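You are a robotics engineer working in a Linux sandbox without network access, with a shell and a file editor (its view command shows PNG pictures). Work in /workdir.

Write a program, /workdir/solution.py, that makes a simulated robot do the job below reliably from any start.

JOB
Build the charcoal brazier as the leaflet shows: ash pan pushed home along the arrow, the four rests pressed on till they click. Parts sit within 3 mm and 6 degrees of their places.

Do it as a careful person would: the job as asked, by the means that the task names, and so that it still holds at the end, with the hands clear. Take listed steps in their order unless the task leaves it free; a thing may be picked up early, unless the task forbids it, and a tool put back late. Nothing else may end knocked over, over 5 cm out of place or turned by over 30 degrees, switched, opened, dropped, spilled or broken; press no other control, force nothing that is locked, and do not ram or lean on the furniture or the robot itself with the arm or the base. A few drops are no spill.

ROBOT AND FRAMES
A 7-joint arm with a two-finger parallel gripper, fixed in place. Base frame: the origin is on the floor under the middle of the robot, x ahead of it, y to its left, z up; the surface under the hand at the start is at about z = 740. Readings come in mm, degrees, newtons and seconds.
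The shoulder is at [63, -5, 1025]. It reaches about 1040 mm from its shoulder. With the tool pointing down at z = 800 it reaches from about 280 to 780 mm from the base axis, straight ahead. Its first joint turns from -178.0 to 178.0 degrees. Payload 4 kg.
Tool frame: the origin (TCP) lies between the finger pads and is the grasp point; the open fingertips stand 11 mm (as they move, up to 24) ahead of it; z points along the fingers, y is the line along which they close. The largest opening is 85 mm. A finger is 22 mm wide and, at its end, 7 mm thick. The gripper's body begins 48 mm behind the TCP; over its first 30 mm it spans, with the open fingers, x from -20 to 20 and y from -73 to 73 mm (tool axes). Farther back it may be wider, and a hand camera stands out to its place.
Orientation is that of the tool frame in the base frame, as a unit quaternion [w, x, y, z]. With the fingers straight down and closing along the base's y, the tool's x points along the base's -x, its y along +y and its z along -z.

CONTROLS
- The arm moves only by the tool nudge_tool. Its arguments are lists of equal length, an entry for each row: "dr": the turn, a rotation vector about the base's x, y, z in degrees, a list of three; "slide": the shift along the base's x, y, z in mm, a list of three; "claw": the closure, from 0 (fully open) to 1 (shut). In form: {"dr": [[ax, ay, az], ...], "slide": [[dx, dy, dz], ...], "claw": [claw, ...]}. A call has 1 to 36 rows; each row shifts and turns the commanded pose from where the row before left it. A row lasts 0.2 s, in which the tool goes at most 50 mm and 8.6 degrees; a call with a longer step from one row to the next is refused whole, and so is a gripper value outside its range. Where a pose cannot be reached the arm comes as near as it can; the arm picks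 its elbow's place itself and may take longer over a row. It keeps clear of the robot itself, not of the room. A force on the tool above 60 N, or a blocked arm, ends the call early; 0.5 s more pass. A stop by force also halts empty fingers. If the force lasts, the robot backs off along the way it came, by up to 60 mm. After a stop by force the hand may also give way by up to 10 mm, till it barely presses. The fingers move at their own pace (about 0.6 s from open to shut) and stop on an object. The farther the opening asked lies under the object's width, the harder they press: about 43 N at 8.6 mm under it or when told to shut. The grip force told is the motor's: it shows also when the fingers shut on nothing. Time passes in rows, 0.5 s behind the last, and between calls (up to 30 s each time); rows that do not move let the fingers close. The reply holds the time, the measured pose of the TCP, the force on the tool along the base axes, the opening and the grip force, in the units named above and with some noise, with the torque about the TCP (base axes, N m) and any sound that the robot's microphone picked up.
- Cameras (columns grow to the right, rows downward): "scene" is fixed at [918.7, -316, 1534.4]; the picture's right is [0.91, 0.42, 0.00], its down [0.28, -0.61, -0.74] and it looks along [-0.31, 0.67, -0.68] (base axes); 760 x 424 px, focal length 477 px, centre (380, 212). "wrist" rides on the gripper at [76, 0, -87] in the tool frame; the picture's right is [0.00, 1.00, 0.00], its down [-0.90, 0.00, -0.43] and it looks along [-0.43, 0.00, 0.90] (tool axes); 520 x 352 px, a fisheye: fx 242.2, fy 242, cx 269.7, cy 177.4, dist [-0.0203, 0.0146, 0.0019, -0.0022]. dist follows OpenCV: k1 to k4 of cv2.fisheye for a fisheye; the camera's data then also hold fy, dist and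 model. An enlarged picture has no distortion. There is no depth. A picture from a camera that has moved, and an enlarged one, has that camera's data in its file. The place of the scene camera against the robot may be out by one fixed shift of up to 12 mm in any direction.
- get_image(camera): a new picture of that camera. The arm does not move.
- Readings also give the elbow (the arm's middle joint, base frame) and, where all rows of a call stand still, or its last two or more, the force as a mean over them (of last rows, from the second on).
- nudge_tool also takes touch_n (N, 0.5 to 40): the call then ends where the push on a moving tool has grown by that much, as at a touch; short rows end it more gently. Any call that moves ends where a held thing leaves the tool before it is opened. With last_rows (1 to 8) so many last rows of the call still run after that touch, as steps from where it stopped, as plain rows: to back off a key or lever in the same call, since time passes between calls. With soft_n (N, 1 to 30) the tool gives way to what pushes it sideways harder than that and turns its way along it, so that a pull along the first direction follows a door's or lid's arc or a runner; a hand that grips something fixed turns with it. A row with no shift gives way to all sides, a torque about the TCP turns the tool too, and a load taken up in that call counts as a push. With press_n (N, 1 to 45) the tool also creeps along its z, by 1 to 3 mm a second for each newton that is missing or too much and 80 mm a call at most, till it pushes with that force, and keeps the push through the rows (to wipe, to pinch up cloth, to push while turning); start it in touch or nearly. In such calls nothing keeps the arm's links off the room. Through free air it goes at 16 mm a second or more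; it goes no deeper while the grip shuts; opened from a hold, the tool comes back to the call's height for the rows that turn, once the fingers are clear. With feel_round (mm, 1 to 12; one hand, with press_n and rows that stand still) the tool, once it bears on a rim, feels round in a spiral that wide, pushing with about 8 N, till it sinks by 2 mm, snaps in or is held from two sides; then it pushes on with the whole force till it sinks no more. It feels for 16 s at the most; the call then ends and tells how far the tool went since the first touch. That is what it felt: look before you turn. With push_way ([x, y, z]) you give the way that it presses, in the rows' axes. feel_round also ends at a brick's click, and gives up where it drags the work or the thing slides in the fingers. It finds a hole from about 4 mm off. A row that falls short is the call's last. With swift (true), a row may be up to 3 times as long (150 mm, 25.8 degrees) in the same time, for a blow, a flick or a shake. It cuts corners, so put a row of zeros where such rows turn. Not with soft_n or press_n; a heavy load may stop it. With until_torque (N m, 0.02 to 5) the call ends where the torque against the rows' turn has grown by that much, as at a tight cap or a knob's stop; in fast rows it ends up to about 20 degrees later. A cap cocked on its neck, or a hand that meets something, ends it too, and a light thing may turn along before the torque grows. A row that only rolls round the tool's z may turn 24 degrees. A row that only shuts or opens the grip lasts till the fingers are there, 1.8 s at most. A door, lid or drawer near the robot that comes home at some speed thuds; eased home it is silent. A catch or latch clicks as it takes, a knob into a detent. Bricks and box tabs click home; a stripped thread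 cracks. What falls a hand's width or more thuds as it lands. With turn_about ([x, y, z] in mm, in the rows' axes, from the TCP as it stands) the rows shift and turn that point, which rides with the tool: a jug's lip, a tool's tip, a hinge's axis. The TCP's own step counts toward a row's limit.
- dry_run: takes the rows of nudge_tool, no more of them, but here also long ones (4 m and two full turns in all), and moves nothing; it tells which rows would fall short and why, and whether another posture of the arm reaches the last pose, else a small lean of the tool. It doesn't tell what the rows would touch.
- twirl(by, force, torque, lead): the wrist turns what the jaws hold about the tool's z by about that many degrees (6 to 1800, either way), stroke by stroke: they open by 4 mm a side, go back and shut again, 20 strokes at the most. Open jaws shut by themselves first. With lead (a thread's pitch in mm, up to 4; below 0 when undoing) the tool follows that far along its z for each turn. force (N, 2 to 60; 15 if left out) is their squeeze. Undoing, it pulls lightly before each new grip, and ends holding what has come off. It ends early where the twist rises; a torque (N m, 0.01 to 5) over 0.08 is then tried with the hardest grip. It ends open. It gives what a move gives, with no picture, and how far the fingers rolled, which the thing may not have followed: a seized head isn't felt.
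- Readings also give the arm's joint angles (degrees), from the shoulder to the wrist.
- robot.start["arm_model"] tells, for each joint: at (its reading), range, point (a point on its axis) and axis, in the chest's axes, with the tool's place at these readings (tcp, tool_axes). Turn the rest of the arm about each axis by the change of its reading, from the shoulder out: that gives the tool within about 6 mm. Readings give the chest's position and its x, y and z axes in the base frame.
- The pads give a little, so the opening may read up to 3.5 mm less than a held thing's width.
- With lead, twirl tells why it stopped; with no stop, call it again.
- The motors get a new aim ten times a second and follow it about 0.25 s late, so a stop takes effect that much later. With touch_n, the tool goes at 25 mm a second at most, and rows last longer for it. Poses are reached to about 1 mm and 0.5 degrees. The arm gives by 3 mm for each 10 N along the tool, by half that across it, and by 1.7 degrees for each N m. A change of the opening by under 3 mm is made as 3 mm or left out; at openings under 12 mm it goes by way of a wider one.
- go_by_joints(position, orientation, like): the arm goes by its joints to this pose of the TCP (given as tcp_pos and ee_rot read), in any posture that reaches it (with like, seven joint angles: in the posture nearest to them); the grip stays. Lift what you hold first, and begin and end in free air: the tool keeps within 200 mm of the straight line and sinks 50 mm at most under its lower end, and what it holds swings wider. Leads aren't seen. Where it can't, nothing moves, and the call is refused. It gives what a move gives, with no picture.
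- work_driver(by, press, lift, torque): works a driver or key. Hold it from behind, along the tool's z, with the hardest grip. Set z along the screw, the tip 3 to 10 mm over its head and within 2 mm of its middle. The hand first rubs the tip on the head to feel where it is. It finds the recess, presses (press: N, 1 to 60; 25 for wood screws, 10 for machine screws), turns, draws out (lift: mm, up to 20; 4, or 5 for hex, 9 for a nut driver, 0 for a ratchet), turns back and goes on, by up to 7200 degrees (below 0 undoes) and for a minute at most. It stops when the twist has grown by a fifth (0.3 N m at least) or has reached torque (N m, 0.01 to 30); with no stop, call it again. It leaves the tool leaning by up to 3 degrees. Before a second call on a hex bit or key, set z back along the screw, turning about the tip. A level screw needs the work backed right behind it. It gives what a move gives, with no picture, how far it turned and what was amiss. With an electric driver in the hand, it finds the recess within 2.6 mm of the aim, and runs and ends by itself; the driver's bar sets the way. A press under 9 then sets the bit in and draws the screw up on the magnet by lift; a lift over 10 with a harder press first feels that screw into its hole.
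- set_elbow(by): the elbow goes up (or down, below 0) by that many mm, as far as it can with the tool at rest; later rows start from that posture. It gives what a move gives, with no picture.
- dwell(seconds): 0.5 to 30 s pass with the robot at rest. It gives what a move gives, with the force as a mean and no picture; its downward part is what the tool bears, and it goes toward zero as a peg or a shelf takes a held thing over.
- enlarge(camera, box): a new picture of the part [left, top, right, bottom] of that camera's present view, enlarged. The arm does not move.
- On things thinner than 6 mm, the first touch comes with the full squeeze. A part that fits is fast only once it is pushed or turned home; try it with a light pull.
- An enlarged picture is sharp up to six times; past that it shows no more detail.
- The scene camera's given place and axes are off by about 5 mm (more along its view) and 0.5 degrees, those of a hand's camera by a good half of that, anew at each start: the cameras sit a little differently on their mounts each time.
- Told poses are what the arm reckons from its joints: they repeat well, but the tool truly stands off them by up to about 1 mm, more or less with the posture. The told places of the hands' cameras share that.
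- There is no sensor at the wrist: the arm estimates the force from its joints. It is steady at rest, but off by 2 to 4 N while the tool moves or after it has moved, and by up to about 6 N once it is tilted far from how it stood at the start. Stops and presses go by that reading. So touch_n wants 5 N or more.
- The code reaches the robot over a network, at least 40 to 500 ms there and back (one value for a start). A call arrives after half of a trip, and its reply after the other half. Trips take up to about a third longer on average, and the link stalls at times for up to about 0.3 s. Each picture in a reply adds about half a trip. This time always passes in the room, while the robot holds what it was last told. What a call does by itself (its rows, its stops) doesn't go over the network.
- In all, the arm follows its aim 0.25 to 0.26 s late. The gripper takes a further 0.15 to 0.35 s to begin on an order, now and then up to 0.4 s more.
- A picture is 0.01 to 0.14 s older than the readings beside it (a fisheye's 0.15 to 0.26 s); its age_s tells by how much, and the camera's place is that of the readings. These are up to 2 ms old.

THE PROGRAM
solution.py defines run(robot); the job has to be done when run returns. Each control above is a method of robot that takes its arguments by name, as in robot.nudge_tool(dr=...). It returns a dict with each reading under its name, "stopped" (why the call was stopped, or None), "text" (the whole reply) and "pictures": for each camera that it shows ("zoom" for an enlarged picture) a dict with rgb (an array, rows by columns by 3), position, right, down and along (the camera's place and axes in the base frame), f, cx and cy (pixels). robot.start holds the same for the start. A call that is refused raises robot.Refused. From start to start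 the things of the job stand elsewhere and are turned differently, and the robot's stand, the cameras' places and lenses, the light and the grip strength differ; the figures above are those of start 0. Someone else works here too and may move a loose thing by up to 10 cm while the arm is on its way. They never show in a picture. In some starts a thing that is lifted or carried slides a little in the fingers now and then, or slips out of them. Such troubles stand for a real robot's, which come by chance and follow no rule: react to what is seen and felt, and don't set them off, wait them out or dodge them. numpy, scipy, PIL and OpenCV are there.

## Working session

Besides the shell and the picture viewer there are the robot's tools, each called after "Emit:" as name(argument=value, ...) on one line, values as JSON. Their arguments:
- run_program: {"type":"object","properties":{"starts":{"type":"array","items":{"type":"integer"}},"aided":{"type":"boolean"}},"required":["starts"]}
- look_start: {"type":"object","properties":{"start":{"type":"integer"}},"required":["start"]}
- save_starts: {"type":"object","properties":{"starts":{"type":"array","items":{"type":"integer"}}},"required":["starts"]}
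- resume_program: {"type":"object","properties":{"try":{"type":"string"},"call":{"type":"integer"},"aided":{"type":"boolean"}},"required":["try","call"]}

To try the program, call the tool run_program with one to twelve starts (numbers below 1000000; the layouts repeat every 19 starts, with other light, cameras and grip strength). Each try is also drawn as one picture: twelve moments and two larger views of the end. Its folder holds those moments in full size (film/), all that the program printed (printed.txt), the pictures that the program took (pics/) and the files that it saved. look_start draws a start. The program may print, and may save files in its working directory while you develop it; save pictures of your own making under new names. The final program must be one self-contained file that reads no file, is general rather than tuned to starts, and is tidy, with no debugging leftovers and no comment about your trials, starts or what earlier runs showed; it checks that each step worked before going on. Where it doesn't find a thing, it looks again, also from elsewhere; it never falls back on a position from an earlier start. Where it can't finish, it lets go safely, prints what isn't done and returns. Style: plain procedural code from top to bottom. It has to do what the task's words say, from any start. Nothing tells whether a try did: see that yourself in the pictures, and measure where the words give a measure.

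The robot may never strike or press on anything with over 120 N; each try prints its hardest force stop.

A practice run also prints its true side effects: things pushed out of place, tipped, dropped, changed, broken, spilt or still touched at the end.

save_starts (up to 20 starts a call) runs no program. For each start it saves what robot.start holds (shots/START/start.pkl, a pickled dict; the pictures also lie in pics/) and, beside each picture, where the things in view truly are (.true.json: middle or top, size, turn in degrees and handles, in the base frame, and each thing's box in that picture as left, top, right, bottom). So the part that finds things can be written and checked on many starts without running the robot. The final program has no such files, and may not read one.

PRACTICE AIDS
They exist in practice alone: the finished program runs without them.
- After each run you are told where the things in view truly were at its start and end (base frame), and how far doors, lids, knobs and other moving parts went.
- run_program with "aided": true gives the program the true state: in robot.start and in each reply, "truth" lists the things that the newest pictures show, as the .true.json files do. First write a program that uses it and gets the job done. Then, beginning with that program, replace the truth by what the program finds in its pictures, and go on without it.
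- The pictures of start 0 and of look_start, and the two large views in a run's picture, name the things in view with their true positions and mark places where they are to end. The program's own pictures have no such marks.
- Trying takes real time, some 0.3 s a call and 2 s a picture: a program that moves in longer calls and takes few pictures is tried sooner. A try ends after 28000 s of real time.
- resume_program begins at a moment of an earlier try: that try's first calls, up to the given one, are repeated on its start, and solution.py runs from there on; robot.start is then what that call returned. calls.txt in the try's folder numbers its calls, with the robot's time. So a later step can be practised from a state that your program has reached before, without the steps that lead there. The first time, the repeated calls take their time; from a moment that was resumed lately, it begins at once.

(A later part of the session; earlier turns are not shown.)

View /tmp/a.png

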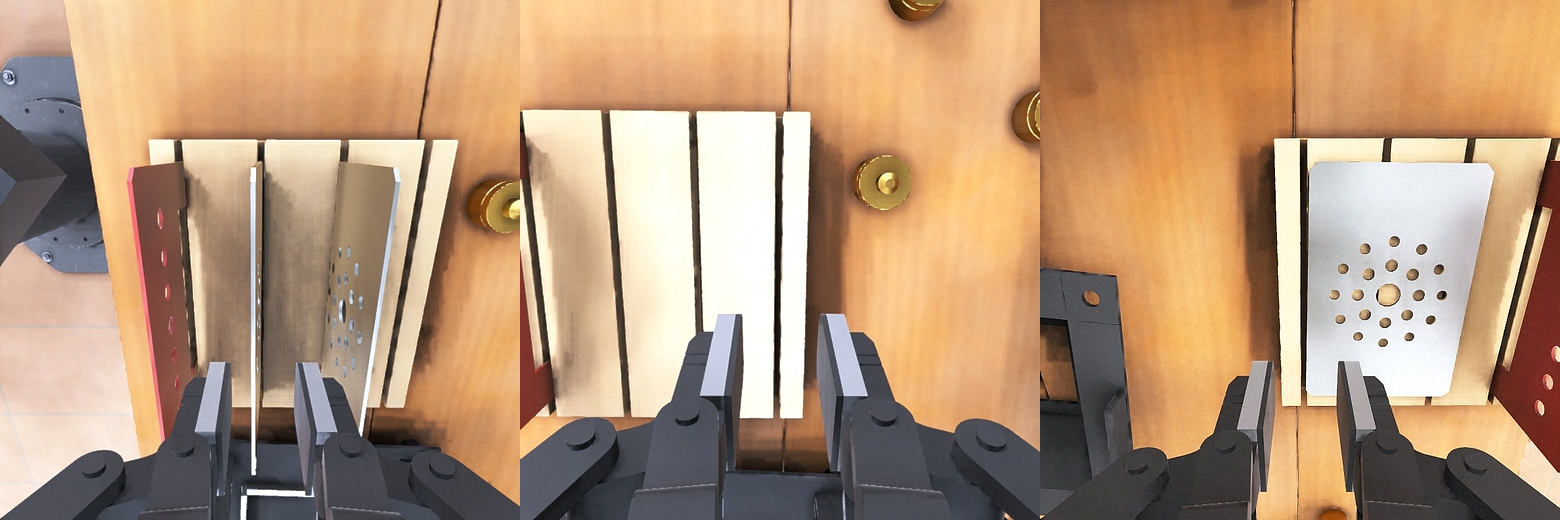

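```bash
cd /workdir; wc -l dev/p*.py; cat dev/mk.sh; cat dev/p0_*.py dev/p1_*.py dev/p2_*.py
```

```text
   37 dev/p0_head.py
  205 dev/p1_geom.py
  247 dev/p2_parts.py
  220 dev/p3_vision.py
  196 dev/p4_motion.py
  201 dev/p5_look.py
  155 dev/p6_plan.py
  347 dev/p7_job.py
 1608 total
#!/bin/sh
# mk.sh [dev]
cd /workdir; cat dev/p[0-9]_*.py > solution.py
[ "$1" = dev ] && cat dev/wrap.py >> solution.py
python -c "import ast;ast.parse(open('solution.py').read())"
"""Builds the charcoal brazier in the order of its leaflet.

The hand camera finds the parts by their edges and colours. Each part is looked at before it is
gripped, measured again in the fingers, lowered into its place with a force guard, and checked there.
Lengths are in mm and angles in degrees. A part's origin lies under its middle; the frame's arrow
points along its +y.
"""
from functools import lru_cache
from itertools import product
from types import SimpleNamespace

import cv2
import numpy as np
from scipy.spatial import ConvexHull
from scipy.spatial.transform import Rotation

TABLE = 740.0
SHOULDER = np.array([60.0, 0.0, 1025.0])
WRIST = 309.5       # from the TCP back to the wrist joint
UPPER_ARM, FOREARM = 421.0, 314.0
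REACH = 715.0       # from the shoulder to the wrist joint
ROW_TIME = 0.2
GRID = 3.0          # cell of the top views that are searched for parts
WHOLE_TABLE = (520, 170), (740, 980)    # middle and half size of the area that is searched

S = SimpleNamespace()   # what is known about the robot and the things on the table


class Thing(SimpleNamespace):
    """A thing on the table. No two are the same, even if they look it."""
    __eq__, __ne__, __hash__ = object.__eq__, object.__ne__, object.__hash__


class Trouble(Exception):
    """A step has not gone as planned."""


# ---------------------------------------------------------------- poses (4 x 4 matrices, mm and degrees)

def unit(v):
    v = np.asarray(v, float)
    return v / (np.linalg.norm(v, axis=-1, keepdims=True) + 1e-12)


def pose(p=(0, 0, 0), turn=(0, 0, 0)):
    T = np.eye(4)
    T[:3, :3] = Rotation.from_rotvec(np.asarray(turn, float), degrees=True).as_matrix()
    T[:3, 3] = p
    return T


def flat(x, y, z, yaw=0.0):
    return pose((x, y, z), (0, 0, yaw))


def from_axes(p, x, y, z):
    T = np.eye(4)
    T[:3] = np.column_stack([x, y, z, p])
    return T


def inv(T):
    return np.linalg.inv(T)


def put(T, p):
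    return np.asarray(p, float) @ T[:3, :3].T + T[:3, 3]


def shifted(T, d):
    T = T.copy()
    T[:3, 3] += d
    return T


def raised(T, height):
    return shifted(T, (0, 0, height))


def turn_of(T):
    return Rotation.from_matrix(T[:3, :3]).as_rotvec(degrees=True)


def yaw_of(T):
    return np.degrees(np.arctan2(T[1, 0] - T[0, 1], T[0, 0] + T[1, 1]))


def tilt_of(T):
    return np.degrees(np.arccos(np.clip(T[2, 2], -1, 1)))


def apart(A, B):
    """Distance and angle between two poses."""
    D = inv(A) @ B
    return np.linalg.norm(D[:3, 3]), np.linalg.norm(turn_of(D))


def wrap(a, period=360.0):
    return (a + period / 2) % period - period / 2


def heading(a):
    return np.array([np.cos(np.radians(a)), np.sin(np.radians(a)), 0.0])


def bearing(v):
    return np.degrees(np.arctan2(v[..., 1], v[..., 0]))


def ramp(v, zero, one):
    return np.clip((v - zero) / (one - zero), 0, 1)


# ---------------------------------------------------------------- shapes: edges to match, colours, convex solids

def box(xs, ys, zs):
    return np.array([(x, y, z) for x in xs for y in ys for z in zs], float)


def rect(xs, ys, z):
    return np.array([(xs[0], ys[0], z), (xs[1], ys[0], z), (xs[1], ys[1], z), (xs[0], ys[1], z)], float)


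def square(half, z):
    return rect((-half, half), (-half, half), z)


def circle(centre, r, axis=2, n=16):
    a = np.arange(n) * 2 * np.pi / n
    return np.asarray(centre, float) + r * np.roll(np.c_[np.cos(a), np.sin(a), 0 * a], axis + 1, 1)


def along(a, b, step):
    """Points spread evenly between a and b."""
    a, b = np.asarray(a, float), np.asarray(b, float)
    n = max(1, int(np.linalg.norm(b - a) / step + 0.4))
    return a + (b - a) * (np.arange(n)[:, None] + 0.5) / n


def around(corners, step):
    return np.vstack([along(a, b, step) for a, b in zip(corners, np.roll(corners, -1, 0))])


def shape():
    none = np.zeros((0, 3))
    return SimpleNamespace(points=none, ways=none, radii=np.zeros(0), paints=[], solids=[], hulls=[], skin=none)


def add_edge(m, points, ways, radius=0.0):
    m.points = np.vstack([m.points, points])
    m.ways = np.vstack([m.ways, np.broadcast_to(unit(ways), points.shape)])
    m.radii = np.r_[m.radii, np.broadcast_to(radius, len(points))]


def add_line(m, corners, step=4.0):
    for a, b in zip(corners, corners[1:]):
        add_edge(m, along(a, b, step), np.subtract(b, a))


def add_loop(m, corners, step=4.0):
    add_line(m, [*corners, corners[0]], step)


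def add_ring(m, centre, r, axis=2, n=16):
    points = circle(centre, r, axis, n)
    add_edge(m, points, np.cross(np.eye(3)[axis], points - centre))


def add_skin(m, points):
    m.skin = np.vstack([m.skin, points])
    m.low, m.high = m.skin.min(0), m.skin.max(0)
    m.bounds = box(*zip(m.low, m.high))


def add_solid(m, *corners):
    """Adds the corners' hull as planes, and points along its edges as the shape's skin."""
    corners = np.vstack(corners).astype(float)
    hull = ConvexHull(corners)
    m.solids.append(np.unique(hull.equations.round(4), axis=0))
    m.hulls.append(corners)
    skin = [corners]
    for face, (ends, others) in enumerate(zip(hull.simplices, hull.neighbors)):
        for k, other in enumerate(others):
            a, b = corners[np.delete(ends, k)]
            if other > face and np.linalg.norm(a - b) > 12 and hull.equations[face, :3] @ hull.equations[other, :3] < 0.99:
                skin.append(along(a, b, 10))
    add_skin(m, np.vstack(skin))


def add_rod(m, a, b, r, step=2.0):
    for side in (-r, r):
        add_edge(m, along(a, b, step), np.subtract(b, a), side)
    axis = int(np.argmax(abs(np.subtract(b, a))))
    add_solid(m, circle(a, r, axis, 8), circle(b, r, axis, 8))


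def add_slab(m, xs, ys, zs, step=4.0):
    for z in zs:
        add_loop(m, rect(xs, ys, z), step)
    add_solid(m, box(xs, ys, zs))


def add_paint(m, what, weight, points):
    """Marks points that show a colour (or, for a number, an edge at that angle); a weight below 0 means they don't."""
    m.paints.append((what, weight, np.asarray(points, float)))


def add_shape(m, part, T):
    add_edge(m, put(T, part.points), part.ways @ T[:3, :3].T, part.radii)
    m.solids += [planes @ inv(T) for planes in part.solids]
    m.hulls += [put(T, corners) for corners in part.hulls]
    add_skin(m, put(T, part.skin))


def hidden(points, eye, solids):
    """Which points have one of the solids between them and the eye."""
    out = np.zeros(len(points), bool)
    for planes in solids:
        a = points @ planes[:, :3].T + planes[:, 3] + 0.25
        b = planes[:, :3] @ eye + planes[:, 3] + 0.25
        t = a / np.where(abs(a - b) < 1e-9, 1e-9, a - b)
        enter = np.where(a > 0, t, 0).max(1)
        leave = np.where(b > 0, t, 1).min(1)
        out |= (enter < leave) & ~((a > 0) & (b > 0)).any(1)
    return out


def touching(a, A, b, B, margin):
    """Whether shape a at pose A and shape b at pose B come within about margin of each other."""
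    pairs = (a, b, inv(B) @ A), (b, a, inv(A) @ B)
    for m, other, D in pairs:
        bounds = put(D, m.bounds)
        if (bounds.min(0) > other.high + margin).any() or (bounds.max(0) < other.low - margin).any():
            return False
    for m, other, D in pairs:
        points = put(D, m.skin)
        points = points[((points > other.low - margin) & (points < other.high + margin)).all(1)]
        if len(points) and any(((points @ planes[:, :3].T + planes[:, 3]).max(1) < margin).any() for planes in other.solids):
            return True
    return False


# ---------------------------------------------------------------- the things of the job

QUARTERS = [flat(0, 0, 0, a) for a in (0, 90, 180, 270)]
LEANS = (0, 12, -12, 24, -24, 36, -36)
SLOTS = [flat(0, y, 8) for y in (-60, -20, 20, 60)]
ON_ITS_SIDE = pose((-11, 0, 13), (0, 90, 0))    # the pose of a rest in the axes of a toppled one


def pin_shape():
    m = shape()
    add_rod(m, (0, 0, 110), (0, 0, 122), 3, 1.5)
    add_ring(m, (0, 0, 122.5), 3, 2, 12)
    add_ring(m, (0, 0, 126), 1.4, 2, 10)
    return m


def frame_shape():
    m = shape()
    add_slab(m, (-90, 90), (-90, 90), (12, 18), 5)
    add_loop(m, [(0, -23, 18), (21, -57, 18), (0, -46, 18), (-21, -57, 18)], 2.5)
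    add_loop(m, rect((-51, 51), (50, 54), 30))
    for x in (-51.3, -45.3, 45.3, 51.3):
        add_line(m, [(x, -45, 24), (x, 48, 24)])
    for R in QUARTERS:
        add_shape(m, pin_shape(), R @ flat(75, 75, 0))
        add_solid(m, put(R, box((69, 81), (69, 81), (0, 102))), put(R, box((72, 78), (72, 78), (108,))))
        add_solid(m, put(R, box((61, 69), (71, 79), (18, 108))))
        add_solid(m, put(R, box((71, 79), (61, 69), (18, 108))))
        for x, y in ((81, 69), (81, 81), (69, 81)):
            add_line(m, put(R, [(x, y, 25), (x, y, 100)]), 7)
    add_paint(m, "yellow", 0.5, [(0, -34, 18), (0, -40, 18), (-7, -43, 18), (7, -43, 18)])
    add_paint(m, "dark", 0.3, np.vstack([box((-28, 0, 28), (-10, 10, 30), (18,)), around(square(78, 18), 32)]))
    return m


def panel_shape():
    m = shape()
    for y in (-1, 1):
        add_line(m, [(-68, y, 4), (-68, y, 86), (-64, y, 90), (64, y, 90), (68, y, 86), (68, y, 4)], 3)
    for x, z in ((-68, 86), (-64, 90), (64, 90), (68, 86), (-68, 4), (68, 4)):
        add_line(m, [(x, -0.6, z), (x, 0.6, z)], 0.3)
    add_solid(m, box((-68, 68), (-1, 1), (4, 86)), box((-64, 64), (-1, 1), (0, 90)))
    return m


def rack_shape(full):
    m = shape()
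    add_slab(m, (-78, 78), (-74.3, 74.3), (0, 28))
    for slot in SLOTS:
        for x, y, z in box((-74, 74), (-1.85, 1.85), (20,)):
            add_line(m, put(slot, [(x - 4, y, z), (x + 4, y, z)]), 2)
        if full:
            add_shape(m, panel_shape(), slot @ pose(turn=(-1.3 * np.sign(slot[1, 3]), 0, 0)))
    add_paint(m, "wood", -0.3, box((-72, -40, 0, 40, 72), (-68, -40, 0, 40, 68), (28,)))
    add_paint(m, "dark", -0.3, box((-72, 72), (-68, -40, 0, 40, 68), (28,)))
    add_paint(m, "wood", 0.3, around(square(100, 0), 40))
    add_paint(m, "red", 0.4, box((-50, -20, 20, 50), (-62, 62), (78,)))
    return m


def pan_shape():
    m = shape()
    for z in (0, 24):
        add_line(m, [(-44, -48, z), (-44, 76.5, z), (44, 76.5, z), (44, -48, z)])
    add_solid(m, box((-44, 44), (-48, 76.5), (0, 24)))
    add_slab(m, (-53, 53), (-51.7, -49), (0, 35))
    for x in (-53, 53):
        add_line(m, [(x, -51.7, 0), (x, -51.7, 35)])
    add_rod(m, (0, -62, 19), (0, -74, 19), 12)
    add_ring(m, (0, -76.5, 19), 11, 1)
    add_paint(m, "pale", 0.4, box((-25, 0, 25), (-28, 0, 28, 56), (12,)))
    add_paint(m, "wood", -0.15, box((-5, 5), (-63, -70), (27,)))
    add_paint(m, "pale", -0.3, around(rect((-62, 62), (-64, 94), 12), 40))
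    add_paint(m, 90, 0.2, box((-12, 12), (-62, -67, -72), (19,)))
    return m


def bowl_shape():
    m = shape()
    for half, z in ((88, 52), (88, 49), (62, 52), (31, 3)):
        add_loop(m, square(half, z))
    for R in QUARTERS:
        add_ring(m, put(R, (75, 75, 52)), 4.3, 2, 12)
        add_solid(m, put(R, box((62, 88), (-88, 88), (49, 52))))
        add_solid(m, put(R, box((62, 65), (-62, 62), (49,))), put(R, box((39, 42), (-39, 39), (0,))))
    for R in QUARTERS[::2]:
        add_loop(m, put(R, rect((84, 88), (-22, 22), 70)), 2)
        add_solid(m, put(R, box((84, 88), (-22, 22), (52, 70))))
        for x, y, z in put(R, rect((84, 88), (-22, 22), 52)):
            add_line(m, [(x, y, z), (x, y, 70)], 3)
    add_paint(m, "dark", 0.4, np.vstack([around(square(76, 52), 30), around(square(50, 28), 33)]))
    add_paint(m, "dark", -0.3, around(square(108, 52), 36))
    return m


def grate_shape():
    m = shape()
    add_slab(m, (-38, 38), (-38, 38), (0, 6), 2.5)
    for k in range(-3, 3):
        add_loop(m, rect((11.7 * k + 3, 11.7 * k + 8.7), (-32, 32), 6), 7)
    add_rod(m, (0, 0, 8), (0, 0, 32), 8, 3)
    add_ring(m, (0, 0, 32), 8, 2, 40)
    add_paint(m, "wood", -0.3, box((-30, -10, 10, 30), (-30, -10, 10, 30), (6,)))
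    add_paint(m, "wood", 0.3, around(square(52, 0), 26))
    return m


def rest_shape():
    m = shape()
    for r, z, n in ((13, 0, 32), (12.9, 21.3, 40), (4.9, 21.3, 14), (5, 27.6, 16), (2.3, 30.7, 8)):
        add_ring(m, (0, 0, z), r, 2, n)
    add_rod(m, (0, 0, 0), (0, 0, 21.2), 12.9, 4)
    add_rod(m, (0, 0, 21.3), (0, 0, 27.5), 4.9, 3)
    add_paint(m, "yellow", 1.5, circle((0, 0, 22), 7, 2, 12))
    add_paint(m, "yellow", -1.5, circle((0, 0, 22), 18, 2, 16))
    add_paint(m, "wood", 0.3, circle((0, 0, 0), 32, 2, 16))
    return m


def toppled_rest_shape():
    m = shape()
    add_shape(m, rest_shape(), ON_ITS_SIDE)
    add_ring(m, (4.6, 0, 13), 13, 0, 40)
    add_paint(m, "yellow", 1.5, circle((0, 0, 24), 7, 2, 12))
    add_paint(m, "yellow", -1.5, circle((0, 0, 18), 20, 2, 16))
    add_paint(m, "wood", 0.3, circle((0, 0, 0), 36, 2, 16))
    return m


def griddle_shape():
    m = shape()
    for r, z in ((99, 0), (99, 12), (97, 12)):
        add_ring(m, (0, 0, z), r, 2, 80)
    add_solid(m, circle((0, 0, 0), 99, 2, 32), circle((0, 0, 12), 99, 2, 32))
    for x in (-1, 1):
        add_rod(m, (97.3 * x, -17, 36.3), (97.3 * x, 17, 36.3), 3, 1.5)
        for y in (-22, 22):
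            add_rod(m, (94.3 * x, y, 14), (96.7 * x, y, 31), 3)
    add_paint(m, "dark", 0.4, np.vstack([circle((0, 0, 6), r, 2, 12) for r in (20, 55, 85)]))
    add_paint(m, "dark", -0.3, circle((0, 0, 6), 116, 2, 20))
    add_paint(m, "pale", 0.2, box((-97.3, 97.3), (-15, -5, 5, 15), (36,)))
    return m


def leaflet_shape():
    m = shape()
    add_loop(m, [(-210, -96, 2), (210, -96, 2), (210, 38, 265), (-210, 38, 265)], 8)
    add_solid(m, box((-210, 210), (-96, 96), (0,)), box((-210, 210), (38,), (265,)))
    slope = [(0, -96 + 0.506 * z, z) for z in (12, 48, 96, 144)]
    add_paint(m, "pale", 0.5, [np.add(p, (x, 0, 0)) for p in slope for x in (-202, -120, -40, 40, 120, 202)])
    add_paint(m, "pale", -0.3, [np.add(p, (x, 0, 0)) for p in slope[:3] for x in (-220, 220)])
    add_paint(m, "wood", 0.3, along((-210, -108, 0), (210, -108, 0), 40))
    return m


@lru_cache(None)
def finger_shape(gap):
    """The fingers and their links in the tool's axes, for an opening in whole mm."""
    m = shape()
    g, tip = gap / 2, fingertip(gap)
    for s in (-1, 1):
        add_solid(m, box((-11, 11), (s * g, s * (g + 7)), (tip - 38, tip)))
        add_solid(m, box((-8, 8), (s * (g + 7), s * (g + 12)), (tip - 6,)),
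                  box((-13.5, 13.5), (s * (g + 1), s * (g + 24)), (tip - 38, tip - 54)))
        add_solid(m, box((-19.5, 19.5), (s * g, s * (g + 18)), (tip - 46,)), box((-19.5, 19.5), (s * 6, s * 22), (-85,)))
        add_solid(m, box((-13.5, 13.5), (s * (g + 12), s * (g + 30)), (tip - 40, tip - 54)),
                  box((-13.5, 13.5), (s * 52, s * (68 + gap / 12)), (-62, -85)))
    add_solid(m, box((-20, 20), (-30, 30), (-48, -80)))
    return m


@lru_cache(None)
def hand_shape(gap):
    """The fingers with the gripper's body, the camera and the wrist."""
    m = shape()
    add_shape(m, finger_shape(gap), np.eye(4))
    add_solid(m, box((-38, 38), (-42, 42), (-78, -150)))
    add_solid(m, box((64, 96), (-14, 14), (-80, -115)))
    add_solid(m, box((30, 75), (-48, 48), (-140, -180)))
    add_solid(m, circle((0, 0, -150), 48, 2, 8), circle((0, 0, -WRIST - 50), 48, 2, 8))
    return m


def fingertip(gap):
    """How far the fingertips stand ahead of the TCP."""
    return 24 - 13 * (min(gap, 85) / 85) ** 2.2


PIN = pin_shape()
SHAPES = {"frame": frame_shape(), "rack": rack_shape(False), "wall": panel_shape(), "front": panel_shape(),
          "pan": pan_shape(), "bowl": bowl_shape(), "grate": grate_shape(), "rest": rest_shape(),
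          "toppled rest": toppled_rest_shape(), "griddle": griddle_shape(), "leaflet": leaflet_shape()}
RESTS = ("rest", "toppled rest")
# The least turn after which a thing looks the same (0: any turn).
PERIOD = {"frame": 360, "rack": 180, "wall": 180, "front": 180, "pan": 360, "bowl": 180, "grate": 180,
          "rest": 0, "toppled rest": 360, "griddle": 180, "leaflet": 360}
# What it takes to believe in a thing: the score of its search, and the share of its edges that show.
LEAST_SCORE = {"frame": 0.3, "rack": 0.4, "pan": 0.7, "bowl": 0.6, "grate": 0.7, "rest": 0.8, "toppled rest": 0.8,
               "griddle": 0.7, "leaflet": 0.7}
LEAST_SHARE = {"frame": 0.35, "rack": 0.25, "wall": 0.25, "front": 0.25, "pan": 0.35, "bowl": 0.35, "grate": 0.35,
               "rest": 0.45, "toppled rest": 0.45, "griddle": 0.35, "leaflet": 0.1}

# The leaflet's steps: each part with its place on the frame.
STEPS = [("wall", flat(0, 75, 18)), ("wall", flat(-75, 0, 18, 90)), ("wall", flat(75, 0, 18, 90)),
         ("front", flat(0, -75, 18)), ("pan", flat(0, -27, 18)), ("bowl", flat(0, 0, 60)), ("grate", flat(0, 0, 63)),
         *[("rest", R @ flat(75, 75, 112)) for R in QUARTERS], ("griddle", flat(0, 0, 134))]
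# The pan is carried from the first of these places to the last, and pushed from there by its knob.
PAN_WAY = [flat(0, y, 21) for y in (-162, -120, -79)]


def tool_at(p, yaw, lean=0.0):
    """Tool pose with the camera's side towards yaw and the fingers down, leaning towards that side."""
    return flat(*p, yaw) @ pose(turn=(0, -lean, 0)) @ np.diag([1.0, -1.0, -1.0, 1.0])


def pinches(p, floor, yaws, width, opening, copies=QUARTERS[:1], leans=LEANS, lifts=True, roll=0.0, cost=0.0):
    """Grips round the point p of a part, with the fingertips no lower than floor."""
    grips = []
    for R, yaw, lean in product(copies, yaws, leans):
        cos, sin, _ = heading(abs(lean))
        depth = (p[2] - floor - 11 * sin) / cos - fingertip(width)
        T = R @ pose(p, (0, roll, 0)) @ tool_at((0, 0, 0), yaw, lean) @ pose((0, 0, depth))
        grips.append(SimpleNamespace(pose=T, width=width, opening=opening, lean=abs(lean), lifts=lifts,
                                     cost=cost + (lean / 16) ** 2 + 0.4 * (lean < 0)))
    return grips


ANY_WAY = range(0, 360, 30)
GRIPS = {"frame": pinches((75, 71, 97), 85, (0, 180), 20, 44, QUARTERS, lifts=False)
                  + pinches((71, 75, 97), 85, (90, 270), 20, 44, QUARTERS, lifts=False),
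         "wall": pinches((0, 0, 75), 60, (0, 180), 2, 22),
         "front": pinches((0, 0, 75), 60, (0, 180), 2, 22),
         "pan": [grip for x in (42.7, -42.7)
                 for grip in pinches((x, -22, 16), 6.5, (90, 270), 3, 22, leans=(0, 8, -8, 16, -16, 26, -26))],
         "bowl": pinches((86, 0, 62), 54, (90, 270), 4, 24, QUARTERS[::2])
                 + pinches((86, 0, 62), 54, (0, 180), 44, 62, QUARTERS[::2], (*LEANS, 46, -46), False),
         "grate": pinches((0, 0, 20), 9, ANY_WAY, 16, 38),
         "rest": pinches((0, 0, 13), 3.5, ANY_WAY, 26, 44) + pinches((0, 0, 15), 8, range(5, 360, 10), 26, 36, cost=2),
         "toppled rest": pinches((0, 0, 13), 3, (0, 180), 26, 44) + pinches((3, 0, 13), 3, (180,), 26, 44, leans=(50,))
                         + pinches((0, 0, 0), -4, (0, 180), 26, 38, [pose((0, 0, 13), (a, 0, 0)) for a in (-12, 12)], cost=2),
         "griddle": pinches((96.7, 0, 20), 5.5, (90, 270), 6, 24, QUARTERS[::2], roll=2)
                    + pinches((95.4, 0, 27), 15, (0, 180), 50, 68, QUARTERS[::2], (*LEANS, 46, -46), False)}
# Poses of the shut fingers against the pan's knob.
PUSHES = [tool_at((0, -76.5, 17), 90 * side, lean * side) @ pose((-11 * side, 0, -24))
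          for lean in (12, 24, 3) for side in (1, -1)]
```

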